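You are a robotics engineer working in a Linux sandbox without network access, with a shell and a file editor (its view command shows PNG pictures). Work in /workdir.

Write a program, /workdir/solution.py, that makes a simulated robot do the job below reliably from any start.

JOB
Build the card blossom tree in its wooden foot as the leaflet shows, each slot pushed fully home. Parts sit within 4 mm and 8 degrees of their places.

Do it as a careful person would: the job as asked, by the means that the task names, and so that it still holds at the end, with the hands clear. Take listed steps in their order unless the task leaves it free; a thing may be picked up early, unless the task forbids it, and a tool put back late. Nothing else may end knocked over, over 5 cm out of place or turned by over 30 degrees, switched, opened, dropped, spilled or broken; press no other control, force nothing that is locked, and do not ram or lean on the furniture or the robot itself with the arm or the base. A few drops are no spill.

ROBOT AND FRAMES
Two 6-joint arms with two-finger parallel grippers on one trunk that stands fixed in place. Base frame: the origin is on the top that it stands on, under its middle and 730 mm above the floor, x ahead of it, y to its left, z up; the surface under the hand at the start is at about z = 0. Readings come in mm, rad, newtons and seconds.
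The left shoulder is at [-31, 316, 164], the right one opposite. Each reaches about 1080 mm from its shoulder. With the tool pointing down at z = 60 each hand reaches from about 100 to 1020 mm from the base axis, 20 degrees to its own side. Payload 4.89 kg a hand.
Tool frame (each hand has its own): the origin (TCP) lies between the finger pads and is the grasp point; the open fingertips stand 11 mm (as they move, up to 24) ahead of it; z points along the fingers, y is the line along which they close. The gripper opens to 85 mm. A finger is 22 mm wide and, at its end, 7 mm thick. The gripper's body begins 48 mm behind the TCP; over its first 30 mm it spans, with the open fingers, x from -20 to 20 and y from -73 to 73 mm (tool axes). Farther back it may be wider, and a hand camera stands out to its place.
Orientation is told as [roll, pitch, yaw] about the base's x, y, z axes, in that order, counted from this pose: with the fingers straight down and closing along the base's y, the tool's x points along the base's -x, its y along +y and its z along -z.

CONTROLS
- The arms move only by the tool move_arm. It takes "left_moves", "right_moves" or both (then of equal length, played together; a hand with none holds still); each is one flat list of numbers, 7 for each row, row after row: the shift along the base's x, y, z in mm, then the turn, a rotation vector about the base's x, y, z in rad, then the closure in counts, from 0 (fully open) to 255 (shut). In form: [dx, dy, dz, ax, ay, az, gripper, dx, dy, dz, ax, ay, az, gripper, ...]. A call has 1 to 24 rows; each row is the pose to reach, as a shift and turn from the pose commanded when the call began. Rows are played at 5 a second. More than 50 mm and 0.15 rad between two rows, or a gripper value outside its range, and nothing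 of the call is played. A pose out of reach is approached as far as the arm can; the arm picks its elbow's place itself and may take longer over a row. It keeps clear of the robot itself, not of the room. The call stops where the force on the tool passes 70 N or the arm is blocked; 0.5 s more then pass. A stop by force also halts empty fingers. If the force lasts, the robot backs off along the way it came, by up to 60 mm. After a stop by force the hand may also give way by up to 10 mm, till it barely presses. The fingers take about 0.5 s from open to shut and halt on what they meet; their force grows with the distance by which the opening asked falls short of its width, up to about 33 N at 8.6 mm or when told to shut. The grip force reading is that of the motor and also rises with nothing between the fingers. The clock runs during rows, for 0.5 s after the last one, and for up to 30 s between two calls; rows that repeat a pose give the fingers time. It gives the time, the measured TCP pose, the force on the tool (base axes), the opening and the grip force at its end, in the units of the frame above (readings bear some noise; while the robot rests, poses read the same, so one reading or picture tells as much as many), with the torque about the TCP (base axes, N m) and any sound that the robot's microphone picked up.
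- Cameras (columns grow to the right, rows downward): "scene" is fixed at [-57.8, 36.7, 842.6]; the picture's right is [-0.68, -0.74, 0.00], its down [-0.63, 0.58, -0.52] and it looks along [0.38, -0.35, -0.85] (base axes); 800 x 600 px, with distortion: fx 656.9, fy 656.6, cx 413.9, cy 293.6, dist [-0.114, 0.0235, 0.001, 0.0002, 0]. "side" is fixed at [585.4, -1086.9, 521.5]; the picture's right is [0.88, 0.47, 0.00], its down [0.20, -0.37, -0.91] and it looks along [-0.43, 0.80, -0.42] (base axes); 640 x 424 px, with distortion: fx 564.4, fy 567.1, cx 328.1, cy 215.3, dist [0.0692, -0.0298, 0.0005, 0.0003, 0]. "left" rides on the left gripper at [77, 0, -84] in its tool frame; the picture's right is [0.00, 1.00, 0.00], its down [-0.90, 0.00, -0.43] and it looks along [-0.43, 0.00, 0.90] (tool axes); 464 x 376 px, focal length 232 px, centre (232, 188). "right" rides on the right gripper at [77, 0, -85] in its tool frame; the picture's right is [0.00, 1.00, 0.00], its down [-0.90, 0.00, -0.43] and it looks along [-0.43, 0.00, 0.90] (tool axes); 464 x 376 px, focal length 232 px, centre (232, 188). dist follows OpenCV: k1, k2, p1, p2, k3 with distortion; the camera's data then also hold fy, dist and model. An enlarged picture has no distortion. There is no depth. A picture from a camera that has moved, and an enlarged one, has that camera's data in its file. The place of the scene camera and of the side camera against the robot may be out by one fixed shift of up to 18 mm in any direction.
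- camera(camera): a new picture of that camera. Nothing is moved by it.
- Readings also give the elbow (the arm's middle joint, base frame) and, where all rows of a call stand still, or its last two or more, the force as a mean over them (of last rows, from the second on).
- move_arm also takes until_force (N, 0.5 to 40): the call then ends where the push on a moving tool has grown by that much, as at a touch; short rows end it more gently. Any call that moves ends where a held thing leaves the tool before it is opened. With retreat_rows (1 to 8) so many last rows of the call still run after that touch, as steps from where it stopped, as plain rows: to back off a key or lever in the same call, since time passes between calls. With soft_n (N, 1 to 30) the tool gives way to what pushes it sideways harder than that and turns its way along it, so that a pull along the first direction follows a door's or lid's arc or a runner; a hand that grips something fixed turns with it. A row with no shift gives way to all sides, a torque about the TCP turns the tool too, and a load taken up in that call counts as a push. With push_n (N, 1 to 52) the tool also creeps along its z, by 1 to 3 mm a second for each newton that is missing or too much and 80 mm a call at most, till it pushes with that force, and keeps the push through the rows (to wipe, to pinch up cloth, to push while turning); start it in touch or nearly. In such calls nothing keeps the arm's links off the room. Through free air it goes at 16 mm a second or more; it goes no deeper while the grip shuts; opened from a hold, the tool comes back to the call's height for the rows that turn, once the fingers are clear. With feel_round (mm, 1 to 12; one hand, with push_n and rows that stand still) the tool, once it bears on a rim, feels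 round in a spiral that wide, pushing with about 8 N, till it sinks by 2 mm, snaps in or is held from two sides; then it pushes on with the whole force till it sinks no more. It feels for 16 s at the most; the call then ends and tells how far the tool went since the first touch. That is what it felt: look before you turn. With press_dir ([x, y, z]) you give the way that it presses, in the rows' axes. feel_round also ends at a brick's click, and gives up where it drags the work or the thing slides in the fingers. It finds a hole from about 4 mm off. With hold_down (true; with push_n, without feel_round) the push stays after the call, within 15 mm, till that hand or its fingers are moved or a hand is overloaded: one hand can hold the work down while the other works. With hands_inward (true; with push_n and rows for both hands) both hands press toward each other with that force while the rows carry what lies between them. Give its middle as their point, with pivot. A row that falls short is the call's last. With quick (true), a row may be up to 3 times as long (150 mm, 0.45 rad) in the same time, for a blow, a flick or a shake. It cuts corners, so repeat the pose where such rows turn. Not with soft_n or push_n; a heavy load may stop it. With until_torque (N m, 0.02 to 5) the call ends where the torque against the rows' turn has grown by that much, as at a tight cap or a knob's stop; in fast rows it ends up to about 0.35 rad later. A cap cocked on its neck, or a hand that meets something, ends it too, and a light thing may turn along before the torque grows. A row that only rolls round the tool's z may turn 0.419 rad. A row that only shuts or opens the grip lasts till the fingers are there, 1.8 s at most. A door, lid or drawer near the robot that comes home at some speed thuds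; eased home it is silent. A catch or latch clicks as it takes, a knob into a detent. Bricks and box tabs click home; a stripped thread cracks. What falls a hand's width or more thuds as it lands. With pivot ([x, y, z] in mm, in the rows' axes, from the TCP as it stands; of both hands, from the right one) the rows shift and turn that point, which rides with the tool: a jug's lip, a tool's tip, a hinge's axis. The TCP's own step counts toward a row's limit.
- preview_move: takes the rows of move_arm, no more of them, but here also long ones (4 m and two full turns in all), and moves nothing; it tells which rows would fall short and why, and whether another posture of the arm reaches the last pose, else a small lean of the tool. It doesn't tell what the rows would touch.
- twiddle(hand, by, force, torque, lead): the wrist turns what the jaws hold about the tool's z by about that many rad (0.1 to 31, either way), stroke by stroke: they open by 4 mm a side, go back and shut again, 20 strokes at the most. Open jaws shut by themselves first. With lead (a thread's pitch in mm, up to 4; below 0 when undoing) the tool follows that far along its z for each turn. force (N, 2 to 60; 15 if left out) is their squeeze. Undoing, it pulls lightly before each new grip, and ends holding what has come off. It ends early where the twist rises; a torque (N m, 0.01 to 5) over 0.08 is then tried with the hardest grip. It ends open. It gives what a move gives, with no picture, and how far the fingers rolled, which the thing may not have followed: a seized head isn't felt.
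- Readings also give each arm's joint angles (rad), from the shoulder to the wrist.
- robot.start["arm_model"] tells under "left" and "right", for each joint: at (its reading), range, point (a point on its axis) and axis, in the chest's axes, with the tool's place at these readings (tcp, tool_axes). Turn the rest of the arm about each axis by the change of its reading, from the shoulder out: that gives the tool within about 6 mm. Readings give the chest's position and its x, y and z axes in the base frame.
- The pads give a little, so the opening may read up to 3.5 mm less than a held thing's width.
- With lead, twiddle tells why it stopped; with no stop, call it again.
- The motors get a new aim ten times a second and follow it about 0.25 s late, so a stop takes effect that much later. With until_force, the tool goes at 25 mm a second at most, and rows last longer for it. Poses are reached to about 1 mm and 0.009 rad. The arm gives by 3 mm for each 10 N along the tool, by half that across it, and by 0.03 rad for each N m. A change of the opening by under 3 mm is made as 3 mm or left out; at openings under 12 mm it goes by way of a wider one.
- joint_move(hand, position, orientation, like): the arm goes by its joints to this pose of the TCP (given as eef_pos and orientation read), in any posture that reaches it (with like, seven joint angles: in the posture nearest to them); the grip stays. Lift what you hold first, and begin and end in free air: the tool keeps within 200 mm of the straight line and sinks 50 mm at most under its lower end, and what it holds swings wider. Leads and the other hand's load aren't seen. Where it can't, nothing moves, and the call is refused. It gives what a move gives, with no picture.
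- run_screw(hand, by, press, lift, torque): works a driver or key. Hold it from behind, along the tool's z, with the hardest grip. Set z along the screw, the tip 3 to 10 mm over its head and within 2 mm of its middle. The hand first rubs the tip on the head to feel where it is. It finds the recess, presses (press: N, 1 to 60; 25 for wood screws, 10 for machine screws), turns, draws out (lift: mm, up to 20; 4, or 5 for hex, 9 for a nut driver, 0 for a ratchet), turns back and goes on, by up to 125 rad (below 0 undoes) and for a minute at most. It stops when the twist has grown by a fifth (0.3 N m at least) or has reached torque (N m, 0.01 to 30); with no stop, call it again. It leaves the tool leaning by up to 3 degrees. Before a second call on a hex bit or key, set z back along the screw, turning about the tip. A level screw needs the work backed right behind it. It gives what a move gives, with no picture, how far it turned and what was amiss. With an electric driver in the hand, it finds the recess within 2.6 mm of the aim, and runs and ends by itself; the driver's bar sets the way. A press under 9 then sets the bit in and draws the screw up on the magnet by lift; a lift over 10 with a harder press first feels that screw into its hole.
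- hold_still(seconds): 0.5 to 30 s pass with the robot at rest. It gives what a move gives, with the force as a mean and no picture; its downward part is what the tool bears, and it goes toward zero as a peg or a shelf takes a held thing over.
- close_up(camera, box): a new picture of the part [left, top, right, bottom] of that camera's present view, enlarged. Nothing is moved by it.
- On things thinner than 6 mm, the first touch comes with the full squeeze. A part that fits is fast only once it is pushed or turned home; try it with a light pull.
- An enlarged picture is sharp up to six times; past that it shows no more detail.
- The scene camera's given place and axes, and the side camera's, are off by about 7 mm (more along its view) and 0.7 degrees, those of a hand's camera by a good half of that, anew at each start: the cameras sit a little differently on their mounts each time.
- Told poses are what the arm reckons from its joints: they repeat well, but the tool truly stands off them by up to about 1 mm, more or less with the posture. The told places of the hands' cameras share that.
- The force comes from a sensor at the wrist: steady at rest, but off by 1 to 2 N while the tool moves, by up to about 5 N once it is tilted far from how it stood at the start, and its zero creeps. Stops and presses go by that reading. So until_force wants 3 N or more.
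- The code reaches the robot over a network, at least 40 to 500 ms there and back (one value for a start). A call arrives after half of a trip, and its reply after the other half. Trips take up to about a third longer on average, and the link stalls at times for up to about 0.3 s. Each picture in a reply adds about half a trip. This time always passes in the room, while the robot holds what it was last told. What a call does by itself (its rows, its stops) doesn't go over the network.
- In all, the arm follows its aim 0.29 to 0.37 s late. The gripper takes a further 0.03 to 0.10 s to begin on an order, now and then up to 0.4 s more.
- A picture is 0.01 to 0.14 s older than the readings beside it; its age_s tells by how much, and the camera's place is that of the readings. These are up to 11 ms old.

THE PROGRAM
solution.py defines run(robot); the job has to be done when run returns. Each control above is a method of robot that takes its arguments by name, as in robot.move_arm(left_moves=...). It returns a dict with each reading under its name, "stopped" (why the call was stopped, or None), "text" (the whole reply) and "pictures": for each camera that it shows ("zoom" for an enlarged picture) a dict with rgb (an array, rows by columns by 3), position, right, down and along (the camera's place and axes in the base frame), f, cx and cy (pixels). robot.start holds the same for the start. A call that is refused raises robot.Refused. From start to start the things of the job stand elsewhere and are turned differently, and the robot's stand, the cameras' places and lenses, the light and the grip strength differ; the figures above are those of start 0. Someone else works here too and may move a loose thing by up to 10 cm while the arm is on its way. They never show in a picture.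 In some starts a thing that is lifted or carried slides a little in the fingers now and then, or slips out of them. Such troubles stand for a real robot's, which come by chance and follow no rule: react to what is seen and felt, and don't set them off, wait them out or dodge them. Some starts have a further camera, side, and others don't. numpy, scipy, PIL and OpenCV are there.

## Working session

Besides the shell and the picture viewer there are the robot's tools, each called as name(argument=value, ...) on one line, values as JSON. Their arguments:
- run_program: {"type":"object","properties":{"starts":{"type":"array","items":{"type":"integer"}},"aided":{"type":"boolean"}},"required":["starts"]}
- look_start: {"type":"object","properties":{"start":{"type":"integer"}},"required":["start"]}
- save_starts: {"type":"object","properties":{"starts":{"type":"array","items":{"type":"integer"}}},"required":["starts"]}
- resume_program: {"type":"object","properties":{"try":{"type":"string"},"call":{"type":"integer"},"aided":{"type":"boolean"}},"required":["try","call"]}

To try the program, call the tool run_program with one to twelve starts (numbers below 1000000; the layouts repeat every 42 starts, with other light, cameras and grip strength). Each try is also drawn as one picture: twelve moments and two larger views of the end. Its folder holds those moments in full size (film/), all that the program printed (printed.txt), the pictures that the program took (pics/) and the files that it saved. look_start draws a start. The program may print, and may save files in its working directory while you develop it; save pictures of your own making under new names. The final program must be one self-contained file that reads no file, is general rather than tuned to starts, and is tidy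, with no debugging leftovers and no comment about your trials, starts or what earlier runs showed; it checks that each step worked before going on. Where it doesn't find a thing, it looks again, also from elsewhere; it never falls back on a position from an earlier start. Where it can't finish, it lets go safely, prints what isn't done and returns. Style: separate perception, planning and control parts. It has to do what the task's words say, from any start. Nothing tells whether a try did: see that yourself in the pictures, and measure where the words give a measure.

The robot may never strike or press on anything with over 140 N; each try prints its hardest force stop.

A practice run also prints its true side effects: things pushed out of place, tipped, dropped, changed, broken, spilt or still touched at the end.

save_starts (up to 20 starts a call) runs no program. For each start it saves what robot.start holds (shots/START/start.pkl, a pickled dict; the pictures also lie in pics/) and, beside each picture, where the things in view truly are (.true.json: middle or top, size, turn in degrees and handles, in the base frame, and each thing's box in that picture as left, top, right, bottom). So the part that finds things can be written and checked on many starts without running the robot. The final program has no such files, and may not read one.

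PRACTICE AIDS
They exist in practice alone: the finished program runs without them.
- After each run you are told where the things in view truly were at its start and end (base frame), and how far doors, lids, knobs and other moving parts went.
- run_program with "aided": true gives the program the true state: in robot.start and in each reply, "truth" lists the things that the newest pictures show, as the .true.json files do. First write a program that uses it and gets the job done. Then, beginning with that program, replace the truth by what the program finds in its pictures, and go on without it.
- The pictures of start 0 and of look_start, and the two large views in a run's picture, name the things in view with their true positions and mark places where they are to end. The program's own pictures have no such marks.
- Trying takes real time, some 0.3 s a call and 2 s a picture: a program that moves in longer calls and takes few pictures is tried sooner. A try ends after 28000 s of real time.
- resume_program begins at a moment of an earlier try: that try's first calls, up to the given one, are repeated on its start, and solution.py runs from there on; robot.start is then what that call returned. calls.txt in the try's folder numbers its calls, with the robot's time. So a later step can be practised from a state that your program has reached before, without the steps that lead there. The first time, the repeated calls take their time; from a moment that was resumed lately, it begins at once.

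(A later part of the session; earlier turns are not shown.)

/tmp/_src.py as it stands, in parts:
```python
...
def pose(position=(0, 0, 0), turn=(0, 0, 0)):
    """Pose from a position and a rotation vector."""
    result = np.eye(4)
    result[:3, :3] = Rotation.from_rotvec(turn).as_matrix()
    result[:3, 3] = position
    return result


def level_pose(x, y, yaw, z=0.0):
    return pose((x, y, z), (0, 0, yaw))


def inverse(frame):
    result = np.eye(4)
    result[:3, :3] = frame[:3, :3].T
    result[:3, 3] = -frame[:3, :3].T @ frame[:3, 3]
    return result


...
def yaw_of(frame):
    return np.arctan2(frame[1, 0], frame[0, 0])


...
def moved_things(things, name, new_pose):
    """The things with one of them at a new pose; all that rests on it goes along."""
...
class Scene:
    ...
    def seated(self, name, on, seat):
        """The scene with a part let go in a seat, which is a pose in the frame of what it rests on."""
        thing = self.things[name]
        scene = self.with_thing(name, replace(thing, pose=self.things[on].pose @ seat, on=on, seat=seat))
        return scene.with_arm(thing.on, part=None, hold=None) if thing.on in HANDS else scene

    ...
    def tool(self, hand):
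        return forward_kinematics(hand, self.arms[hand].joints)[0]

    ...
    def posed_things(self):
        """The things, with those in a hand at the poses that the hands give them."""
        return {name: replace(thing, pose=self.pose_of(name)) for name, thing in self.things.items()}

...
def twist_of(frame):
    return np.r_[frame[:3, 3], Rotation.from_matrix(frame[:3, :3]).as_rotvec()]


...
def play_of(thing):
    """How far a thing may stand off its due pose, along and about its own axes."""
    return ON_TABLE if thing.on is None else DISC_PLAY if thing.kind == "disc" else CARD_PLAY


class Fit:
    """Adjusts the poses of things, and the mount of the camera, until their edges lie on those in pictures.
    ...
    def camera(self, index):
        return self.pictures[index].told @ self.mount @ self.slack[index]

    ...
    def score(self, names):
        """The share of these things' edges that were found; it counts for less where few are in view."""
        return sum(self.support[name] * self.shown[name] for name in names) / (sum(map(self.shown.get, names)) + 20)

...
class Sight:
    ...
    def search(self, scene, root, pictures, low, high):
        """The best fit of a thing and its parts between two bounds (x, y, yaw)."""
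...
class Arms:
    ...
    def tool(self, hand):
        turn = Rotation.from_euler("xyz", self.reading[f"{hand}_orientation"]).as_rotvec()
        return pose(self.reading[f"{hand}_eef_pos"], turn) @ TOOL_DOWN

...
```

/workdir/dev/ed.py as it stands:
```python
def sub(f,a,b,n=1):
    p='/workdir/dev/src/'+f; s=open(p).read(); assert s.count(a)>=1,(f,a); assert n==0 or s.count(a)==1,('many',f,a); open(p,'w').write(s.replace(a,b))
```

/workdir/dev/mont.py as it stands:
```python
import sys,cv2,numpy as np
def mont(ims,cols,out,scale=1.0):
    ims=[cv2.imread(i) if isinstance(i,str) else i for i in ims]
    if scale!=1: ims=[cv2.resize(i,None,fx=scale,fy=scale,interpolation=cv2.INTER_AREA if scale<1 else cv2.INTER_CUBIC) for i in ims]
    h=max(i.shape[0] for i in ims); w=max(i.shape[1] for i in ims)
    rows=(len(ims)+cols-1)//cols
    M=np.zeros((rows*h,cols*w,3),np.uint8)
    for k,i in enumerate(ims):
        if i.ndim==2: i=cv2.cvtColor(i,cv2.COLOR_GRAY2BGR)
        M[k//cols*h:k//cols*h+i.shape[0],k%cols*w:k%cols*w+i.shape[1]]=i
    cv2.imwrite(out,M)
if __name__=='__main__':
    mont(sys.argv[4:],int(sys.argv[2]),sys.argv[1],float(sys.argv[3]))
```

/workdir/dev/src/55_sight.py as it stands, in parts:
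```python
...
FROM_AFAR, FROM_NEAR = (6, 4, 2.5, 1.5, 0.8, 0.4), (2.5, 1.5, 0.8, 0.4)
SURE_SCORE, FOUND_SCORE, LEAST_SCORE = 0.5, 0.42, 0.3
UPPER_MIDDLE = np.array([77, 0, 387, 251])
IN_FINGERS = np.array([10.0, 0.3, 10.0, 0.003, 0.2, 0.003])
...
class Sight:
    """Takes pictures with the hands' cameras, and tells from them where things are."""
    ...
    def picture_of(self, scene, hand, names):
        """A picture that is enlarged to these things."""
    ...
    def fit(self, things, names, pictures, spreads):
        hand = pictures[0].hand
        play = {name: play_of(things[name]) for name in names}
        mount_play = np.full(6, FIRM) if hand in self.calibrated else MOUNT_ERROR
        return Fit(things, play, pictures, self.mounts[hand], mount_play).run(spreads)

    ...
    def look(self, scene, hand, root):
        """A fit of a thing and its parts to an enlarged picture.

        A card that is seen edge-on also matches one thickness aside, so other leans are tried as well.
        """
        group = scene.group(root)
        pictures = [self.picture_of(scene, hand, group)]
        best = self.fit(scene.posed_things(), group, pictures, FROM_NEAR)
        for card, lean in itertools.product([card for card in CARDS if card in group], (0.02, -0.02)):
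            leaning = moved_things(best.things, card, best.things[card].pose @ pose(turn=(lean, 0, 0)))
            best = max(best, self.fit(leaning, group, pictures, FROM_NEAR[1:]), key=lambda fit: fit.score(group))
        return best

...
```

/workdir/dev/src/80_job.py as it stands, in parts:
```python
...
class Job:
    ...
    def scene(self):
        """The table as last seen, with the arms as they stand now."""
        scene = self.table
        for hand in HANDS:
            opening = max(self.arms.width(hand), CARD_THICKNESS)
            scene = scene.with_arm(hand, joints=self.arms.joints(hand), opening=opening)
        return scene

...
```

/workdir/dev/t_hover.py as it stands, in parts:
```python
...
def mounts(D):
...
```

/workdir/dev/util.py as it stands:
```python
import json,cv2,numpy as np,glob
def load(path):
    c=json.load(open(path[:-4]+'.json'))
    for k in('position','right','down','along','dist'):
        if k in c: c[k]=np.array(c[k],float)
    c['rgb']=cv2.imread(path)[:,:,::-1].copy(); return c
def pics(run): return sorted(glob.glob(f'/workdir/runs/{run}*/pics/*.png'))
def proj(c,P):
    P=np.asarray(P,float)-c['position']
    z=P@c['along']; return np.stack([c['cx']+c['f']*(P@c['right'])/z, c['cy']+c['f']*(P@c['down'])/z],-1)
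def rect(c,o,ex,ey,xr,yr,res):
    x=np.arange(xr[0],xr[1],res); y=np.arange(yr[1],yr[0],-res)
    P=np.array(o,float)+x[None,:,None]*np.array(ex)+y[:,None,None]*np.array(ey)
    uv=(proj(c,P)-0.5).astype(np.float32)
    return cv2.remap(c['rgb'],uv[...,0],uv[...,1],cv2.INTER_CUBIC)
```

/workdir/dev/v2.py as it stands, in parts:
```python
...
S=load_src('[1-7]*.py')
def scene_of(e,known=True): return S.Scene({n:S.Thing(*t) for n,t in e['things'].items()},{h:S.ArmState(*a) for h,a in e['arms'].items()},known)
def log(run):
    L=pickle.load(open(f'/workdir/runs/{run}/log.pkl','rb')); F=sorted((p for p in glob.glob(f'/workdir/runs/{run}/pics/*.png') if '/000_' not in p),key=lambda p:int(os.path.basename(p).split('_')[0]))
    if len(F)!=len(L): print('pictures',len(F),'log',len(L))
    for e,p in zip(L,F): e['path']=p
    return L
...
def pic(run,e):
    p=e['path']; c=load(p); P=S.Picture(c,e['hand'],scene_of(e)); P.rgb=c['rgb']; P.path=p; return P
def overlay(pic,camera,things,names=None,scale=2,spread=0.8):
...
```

```bash
cd /workdir/dev; cat v2.py | head -60; python3 - <<'E'
from ed import sub
sub('55_sight.py','''        A card that is seen edge-on also matches one thickness aside, so other leans are tried as well.
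        """
        group = scene.group(root)
        pictures = [self.picture_of(scene, hand, group)]
        best = self.fit(scene.posed_things(), group, pictures, FROM_NEAR)
''','''        A poor fit is begun again from places around. A card that is seen edge-on also matches
        one thickness aside, so other leans are tried as well.
        """
        group = scene.group(root)
        pictures = [self.picture_of(scene, hand, group)]
        best = self.fit(scene.posed_things(), group, pictures, FROM_NEAR)
        for x, y in PLACES_AROUND if best.score(group) < GOOD_SCORE else ():
            things = moved_things(scene.posed_things(), root, scene.things[root].pose @ level_pose(x, y, 0))
            best = max(best, self.fit(things, group, pictures, FROM_AFAR[1:]), key=lambda fit: fit.score(group))
''')
sub('55_sight.py','''SURE_SCORE, FOUND_SCORE, LEAST_SCORE = 0.5, 0.42, 0.3
''','''GOOD_SCORE, SURE_SCORE, FOUND_SCORE, LEAST_SCORE = 0.6, 0.5, 0.42, 0.3
PLACES_AROUND = [(0, 0), (5, 0), (-5, 0), (0, 5), (0, -5)]
''')
E
./py <<'E'
import numpy as np,time
for run,n in [('030_start157',398),('030_start157',360),('031_start128',183),('031_start128',185),('031_start157',201),('031_start157',203),('030_start65',104),('031_start46',169),('031_start128',201),('031_start166',112)]:
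    e=[e for e in log(run) if e['n']==n and 'score' in e][0]
    sc=scene_of(e); P=pic(run,e)
    s=S.Sight(None); s.calibrated={'left','right'}; s.mounts[e['hand']]=e['mount']
    s.picture_of=lambda *a:P
    t=time.time(); f=s.look(sc,e['hand'],e['root'])
    print(run,n,e['hand'],round(e['score'],2),'->',round(f.score(sc.group(e['root'])),2),(S.twist_of(S.inverse(e['fit']['foot'])@f.things['foot'].pose)*[1,1,1,57,57,57]).round(1)[[0,1,5]],round(time.time()-t,1),{k[:6]:round(float(v),2) for k,v in f.support.items()})
E
```

```text
import sys; sys.path.insert(0,'/workdir/dev')
from common import *
from util import load
from mont import mont
import numpy as np,cv2
np.set_printoptions(precision=2,suppress=True,linewidth=200)
S=load_src('[1-7]*.py')
def scene_of(e,known=True): return S.Scene({n:S.Thing(*t) for n,t in e['things'].items()},{h:S.ArmState(*a) for h,a in e['arms'].items()},known)
def log(run):
    L=pickle.load(open(f'/workdir/runs/{run}/log.pkl','rb')); F=sorted((p for p in glob.glob(f'/workdir/runs/{run}/pics/*.png') if '/000_' not in p),key=lambda p:int(os.path.basename(p).split('_')[0]))
    if len(F)!=len(L): print('pictures',len(F),'log',len(L))
    for e,p in zip(L,F): e['path']=p
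    return L
def moves(run): return pickle.load(open(f'/workdir/runs/{run}/moves.pkl','rb'))
def pic(run,e):
    p=e['path']; c=load(p); P=S.Picture(c,e['hand'],scene_of(e)); P.rgb=c['rgb']; P.path=p; return P
def overlay(pic,camera,things,names=None,scale=2,spread=0.8):
    im=cv2.resize(pic.rgb[:,:,::-1],None,fx=scale,fy=scale,interpolation=cv2.INTER_CUBIC)
    for n in names or things:
        t=things[n]; m=pic.visible_edges(camera,things,n)
        if not m.any(): continue
        P=S.apply(t.pose,t.shape.edges.points[m]); T=t.shape.edges.tangents[m]@t.pose[:3,:3].T
        px,runs,d=pic.project(camera,P,T); nr=S.unit(runs[:,::-1]*(1,-1)); off,su=pic.edge_offsets(px,nr,np.full(len(px),spread))
        for p,s in zip(px,su):
            cv2.circle(im,tuple(np.round(((p+0.5)*scale-0.5)*16).astype(int).tolist()),int(8*scale),(0,255,0) if s>0.5 else (0,0,255),-1,cv2.LINE_AA,4)
    return im
def show_moves(run,a,b):
    for m in moves(run):
        if a<=m['n']<=b:
            h='left' if 'left_moves' in m['kw'] else 'right' if 'right_moves' in m['kw'] else None; r=m['r']
            if h: print(m['n'],h[0],'<'.join(x for x in m['by'] if x not in('play','follow'))[:38],m['kw'][h+'_moves'][0][:3],m['kw'][h+'_moves'][1],r[h+'_eef_pos'],r[h+'_contact_force'],r[h+'_width'],(r['stopped'] or '')[:30])
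030_start157 398 right 0.38 -> 0.67 [-1.5  1.2  2.4] 0.6 {'foot': 0.69, 'short': 0.72}
030_start157 360 right 0.47 -> 0.65 [-0.   0.1 -0.5] 0.5 {'foot': 0.7, 'short': 0.68}
031_start128 183 right 0.44 -> 0.6 [ 0.2 -4.4  0. ] 0.4 {'foot': 0.47, 'short': 0.68}
031_start128 185 right 0.43 -> 0.43 [-0.  -0.1  0. ] 0.4 {'foot': 0.3, 'short': 0.56}
031_start157 201 left 0.46 -> 0.46 [ 0.  0. -0.] 0.6 {'foot': 0.56, 'short': 0.46}
031_start157 203 left 0.46 -> 0.46 [ 0.  0. -0.] 0.6 {'foot': 0.57, 'short': 0.46}
030_start65 104 right 0.55 -> 0.55 [0. 0. 0.] 0.1 {'foot': 0.73}
031_start46 169 left 0.55 -> 0.55 [0. 0. 0.] 0.4 {'foot': 0.68, 'short': 0.57}
031_start128 201 right 0.56 -> 0.56 [ 0.1 -0.  -0.1] 0.7 {'foot': 0.52, 'short': 0.56, 'tall': 0.62}
031_start166 112 left 0.57 -> 0.58 [ 0.  0. -0.] 0.2 {'foot': 0.66}
```

```bash
cd /workdir/dev; ./py <<'E'
import numpy as np,time,itertools
for run,n in [('030_start157',398),('030_start157',360),('031_start128',183),('031_start128',185),('031_start157',201),('031_start157',203),('031_start46',169),('031_start128',201)]:
    e=[e for e in log(run) if e['n']==n and 'score' in e][0]
    sc=scene_of(e); P=pic(run,e); root=e['root']; g=sc.group(root)
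    s=S.Sight(None); s.calibrated={'left','right'}; s.mounts[e['hand']]=e['mount']
    sc2=sc
    for nme in g:
        if nme!=root: sc2=sc2.seated(nme,sc.things[nme].on,sc.things[nme].seat)
    fr=sc.things[root].pose; mid=np.r_[fr[:2,3],S.yaw_of(fr)]
    out=[]
    t=time.time(); f=s.search(sc2,root,[P],mid-(12,12,.13),mid+(13,13,.14)); f=s.fit(f.things,g,[P],S.FROM_NEAR[1:])
    out.append(('search',round(f.score(g),2),(S.twist_of(S.inverse(e['fit']['foot'])@f.things['foot'].pose)*[1,1,1,57,57,57]).round(1)[[0,1,5]],round(time.time()-t,1)))
    t=time.time(); fs=[s.fit(S.moved_things(sc2.posed_things(),root,fr@S.level_pose(*p)),g,[P],S.FROM_NEAR) for p in itertools.product((-4,0,4),(-4,0,4),(-.05,0,.05))]
    f=max(fs,key=lambda f:f.score(g))
    out.append(('grid',round(f.score(g),2),(S.twist_of(S.inverse(e['fit']['foot'])@f.things['foot'].pose)*[1,1,1,57,57,57]).round(1)[[0,1,5]],round(time.time()-t,1)))
    print(run,n,round(e['score'],2),*out)
E
```

```text
030_start157 398 0.38 ('search', np.float64(0.55), array([-1.3,  1.4,  2.7]), 0.5) ('grid', np.float64(0.42), array([ 0.4, -0.2, -0.5]), 1.7)
030_start157 360 0.47 ('search', np.float64(0.53), array([-0. ,  0.4, -1. ]), 0.4) ('grid', np.float64(0.46), array([-0.6, -0.6,  0.7]), 1.5)
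031_start128 183 0.44 ('search', np.float64(0.45), array([-0.1, -3.6, -0.1]), 0.2) ('grid', np.float64(0.46), array([ 0.1, -4. , -0.1]), 1.1)
031_start128 185 0.43 ('search', np.float64(0.42), array([-0., -0.,  0.]), 0.2) ('grid', np.float64(0.46), array([ 0.1, -3.7, -0.1]), 1.3)
031_start157 201 0.46 ('search', np.float64(0.4), array([0.5, 1.7, 2.7]), 0.4) ('grid', np.float64(0.46), array([ 0.,  0., -0.]), 1.9)
031_start157 203 0.46 ('search', np.float64(0.38), array([0.6, 3.6, 1.7]), 0.3) ('grid', np.float64(0.47), array([-0.,  0., -0.]), 1.8)
031_start46 169 0.55 ('search', np.float64(0.49), array([0.1, 1.4, 0.1]), 0.2) ('grid', np.float64(0.52), array([0.2, 0.8, 0.2]), 1.2)
031_start128 201 0.56 ('search', np.float64(0.56), array([ 0.,  0., -0.]), 0.4) ('grid', np.float64(0.56), array([ 0.1, -0. , -0. ]), 2.0)
```

```bash
cd /workdir/dev; ./py <<'E'
import numpy as np,time,itertools
ims=[]
for run,n in [('031_start128',185),('031_start157',203)]:
    e=[e for e in log(run) if e['n']==n and 'score' in e][0]
    sc=scene_of(e); P=pic(run,e); root=e['root']; g=sc.group(root)
    s=S.Sight(None); s.calibrated={'left','right'}; s.mounts[e['hand']]=e['mount']
    s.picture_of=lambda *a:P
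    f=s.look(sc,e['hand'],root)
    print({k:(S.twist_of(S.inverse(t.seat)@S.inverse(f.things['foot'].pose)@t.pose)*[1,1,1,57,57,57]).round(1) for k,t in f.things.items() if t.on=='foot'}, P.rgb.shape)
    im=overlay(P,f.camera(0),f.things,g,1); ims.append(cv2.resize(im,(900,730)))
    for e2 in log(run):
        if 'score' in e2 and n-40<e2['n']<n+25 and e2['root']=='foot': print(run,e2['n'],e2['hand'],round(e2['score'],2),e2['fit']['foot'][:2,3],round(np.degrees(S.yaw_of(e2['fit']['foot'])),1),(S.twist_of(S.inverse(e2['things']['short'][4])@S.inverse(e2['fit']['foot'])@e2['fit']['short'])*[1,1,1,57,57,57]).round(1) if 'short' in e2['fit'] else '',e2['by'][3:5])
cv2.imwrite('/tmp/a.png',np.hstack(ims))
E
```

```text
{'short': array([ 0. , -0. , -0. ,  1.8,  0. , -0.1])} (376, 464, 3)
031_start128 149 left 0.66 [ 205.07 -331.86] -20.8 [ 0.4  0.   0.  -0.1  0.1 -0.1] ['place', 'perform']
031_start128 158 left 0.63 [ 206.08 -332.48] -20.8 [ 0.2 -0.   0.  -0.2  0.   0. ] ['approach', 'take_hold']
031_start128 170 left 0.65 [ 221.59 -295.97] -1.0 [ 0.3 -0.   0.  -1.3  0.   0.1] ['drag', 'perform']
031_start128 183 right 0.44 [ 218.78 -291.64] -0.9 [ 0.  -0.   0.   1.9  0.   0. ] ['approach', 'place']
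031_start128 185 right 0.43 [ 218.53 -291.96] -0.8 [ 0.  -0.  -0.   1.8  0.  -0.1] ['approach', 'place']
031_start128 201 right 0.56 [ 219.34 -295.76] -0.8 [ 0.2 -0.1  0.  -0.1  0.   0. ] ['place', 'perform']
{'short': array([ 3.9, -0.3,  0. ,  2.3,  1. ,  1.5])} (376, 464, 3)
031_start157 169 right 0.67 [ 232.83 -356.95] -2.0 [-0.  -0.   0.  -0.1  0.   0.2] ['approach', 'take_hold']
031_start157 188 right 0.63 [ 260.69 -334.49] -21.4 [ 0.2  0.   0.   1.4  0.  -0. ] ['drag', 'perform']
031_start157 201 left 0.46 [ 261.56 -331.81] -19.9 [ 3.9 -0.3  0.   2.4  1.   1.5] ['approach', 'place']
031_start157 203 left 0.46 [ 261.58 -331.83] -19.9 [ 3.9 -0.3  0.   2.4  0.9  1.5] ['approach', 'place']
031_start157 215 left 0.7 [ 259.42 -334.59] -21.4 [-0.3  0.2  0.  -0.1 -0.   0. ] ['place', 'perform']
```

View /tmp/a.png

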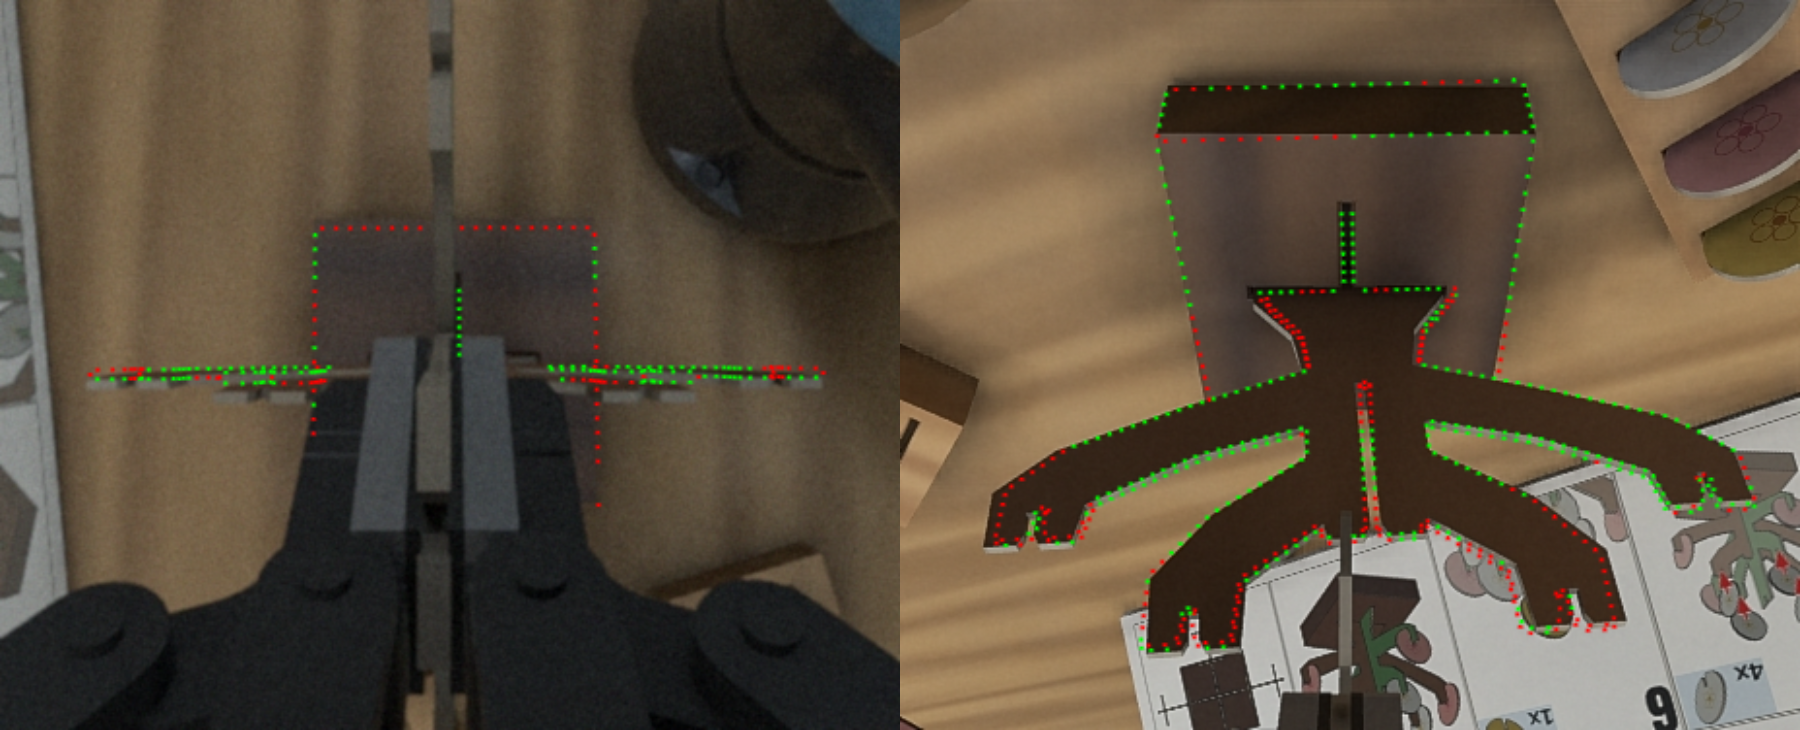

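```bash
cd /workdir/dev; ./py <<'E'
import numpy as np,time,itertools
for run,n in [('030_start157',398),('030_start157',360),('031_start128',183),('031_start128',185),('031_start157',201),('031_start157',203),('031_start46',169),('031_start128',201)]:
    e=[e for e in log(run) if e['n']==n and 'score' in e][0]
    sc=scene_of(e); P=pic(run,e); root=e['root']; g=sc.group(root)
    fr=sc.things[root].pose
    out=[]
    for name,play in (('tilt',np.array([1.0,0.3,1.5,0.015,0.04,0.007])),('x6',S.CARD_PLAY*6)):
      t=time.time(); fs=[]
      for x,y in S.PLACES_AROUND:
        th=S.moved_things(sc.posed_things(),root,fr@S.level_pose(x,y,0))
        f=S.Fit(th,{k:play if k in S.CARDS else S.play_of(th[k]) for k in g},[P],e['mount']).run(S.FROM_AFAR)
        fs.append(f)
      f=max(fs,key=lambda f:f.score(g))
      out.append((name,float(round(f.score(g),2)),f.things['foot'].pose[:2,3].round(1),round(float(np.degrees(S.yaw_of(f.things['foot'].pose))),1),(S.twist_of(S.inverse(sc.things['short'].seat)@S.inverse(f.things['foot'].pose)@f.things['short'].pose)*[1,1,1,57,57,57]).round(1)))
    print(run,n,round(e['score'],2)); [print('   ',*o) for o in out]
E
```

```text
030_start157 398 0.38
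    tilt 0.49 [ 262.6 -329.8] -20.5 [-0.3 -0.1 -0.8 -2.4 -3.2  1.1]
    x6 0.54 [ 263.  -329.9] -20.9 [ 2.5 -8.2 -0.  -6.3  0.3  0.9]
030_start157 360 0.47
    tilt 0.54 [ 250.2 -321.9] 6.6 [-0.2  0.3 -1.4  1.1 -0.4 -0.7]
    x6 0.54 [ 250.1 -322. ] 7.0 [6.  7.  0.  4.3 0.8 0.4]
031_start128 183 0.44
    tilt 0.42 [ 218.6 -292.5] -0.6 [0.3 0.  0.  1.6 3.1 0.1]
    x6 0.47 [ 218.9 -295.6] -0.9 [5.9 4.6 0.  2.2 0.7 0.3]
031_start128 185 0.43
    tilt 0.43 [ 218.5 -292.2] -0.6 [0.2 0.  0.  1.7 3.2 0. ]
    x6 0.47 [ 218.6 -295.7] -0.6 [ 6.   4.7  0.   2.2  0.8 -0. ]
031_start157 201 0.46
    tilt 0.68 [ 259.9 -334.7] -21.4 [-0.8  0.2  2.9  1.3  4.6  0.1]
    x6 0.69 [ 259.4 -334.1] -21.4 [-0.6  0.3  1.9  1.6  4.5  0.2]
031_start157 203 0.46
    tilt 0.69 [ 259.9 -334.7] -21.4 [-0.8  0.2  2.9  1.3  4.6  0.1]
    x6 0.69 [ 259.4 -334.1] -21.3 [-0.6  0.3  1.9  1.6  4.4  0.2]
031_start46 169 0.55
    tilt 0.49 [ 183.7 -266.9] 4.5 [ 0.2  0.2  0.3  0.3  2.1 -0.1]
    x6 0.56 [ 183.7 -268.2] 4.6 [-0.7  5.7 -0.   2.3 -0.1 -0.4]
031_start128 201 0.56
    tilt 0.52 [ 219.6 -296. ] -0.8 [ 0.  -0.1  0.1 -0.1  2.1  0.1]
    x6 0.51 [ 219.5 -295.5] -1.2 [-0.2 -0.4  0.3  0.   0.2  0.5]
```

```bash
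cd /workdir/dev; ./py <<'E'
import numpy as np,glob
rows=[]
for r in sorted(glob.glob('/workdir/runs/03[01]_*')):
    r=r.split('/')[-1]
    L=log(r)
    for e in L:
        if 'score' in e and e['root'].startswith('rack') and 'take_hold' in e['by']:
            sc=scene_of(e); tcp=sc.tool(e['hand'])[:3,3]
            ds=[k for k in e['fit'] if k.startswith('disc')]
            k=min(ds,key=lambda k:np.linalg.norm((e['fit'][k][:3,3]-tcp)@e['fit'][k][:3,1]))
            rows.append((round(float(e['support'][k]),2),round(float(e['shown'][k])),r,e['n'],k))
rows.sort(); print(len(rows)); 
for r in rows[:26]: print(r)
print(np.percentile([r[0] for r in rows],[10,25,50,75]))
E
```

```text
180
(0.48, 40, '031_start61', 587, 'disc 5 of rack5')
(0.48, 41, '031_start61', 619, 'disc 5 of rack5')
(0.48, 41, '031_start61', 641, 'disc 5 of rack5')
(0.49, 41, '031_start61', 656, 'disc 5 of rack5')
(0.49, 41, '031_start61', 671, 'disc 5 of rack5')
(0.51, 41, '031_start61', 604, 'disc 5 of rack5')
(0.54, 41, '030_start157', 732, 'disc 4 of rack4')
(0.55, 41, '030_start157', 687, 'disc 4 of rack4')
(0.55, 41, '030_start157', 702, 'disc 4 of rack4')
(0.55, 41, '030_start157', 717, 'disc 4 of rack4')
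(0.56, 41, '030_start157', 747, 'disc 4 of rack4')
(0.56, 41, '030_start61', 376, 'disc 1 of rack4')
(0.56, 41, '030_start61', 391, 'disc 1 of rack4')
(0.56, 41, '030_start61', 406, 'disc 1 of rack4')
(0.56, 41, '030_start61', 425, 'disc 1 of rack4')
(0.57, 41, '030_start61', 361, 'disc 1 of rack4')
(0.58, 41, '030_start157', 762, 'disc 4 of rack4')
(0.67, 40, '031_start48', 458, 'disc 2 of rack5')
(0.68, 40, '031_start48', 425, 'disc 3 of rack5')
(0.7, 39, '031_start128', 388, 'disc 3 of rack5')
(0.7, 40, '031_start48', 180, 'disc 1 of rack5')
(0.7, 40, '031_start52', 233, 'disc 1 of rack5')
(0.71, 39, '030_start157', 513, 'disc 4 of rack5')
(0.71, 39, '030_start66', 405, 'disc 4 of rack5')
(0.71, 39, '031_start128', 456, 'disc 2 of rack5')
(0.71, 40, '030_start128', 1106, 'disc 5 of rack5')
[0.68 0.73 0.75 0.76]
```

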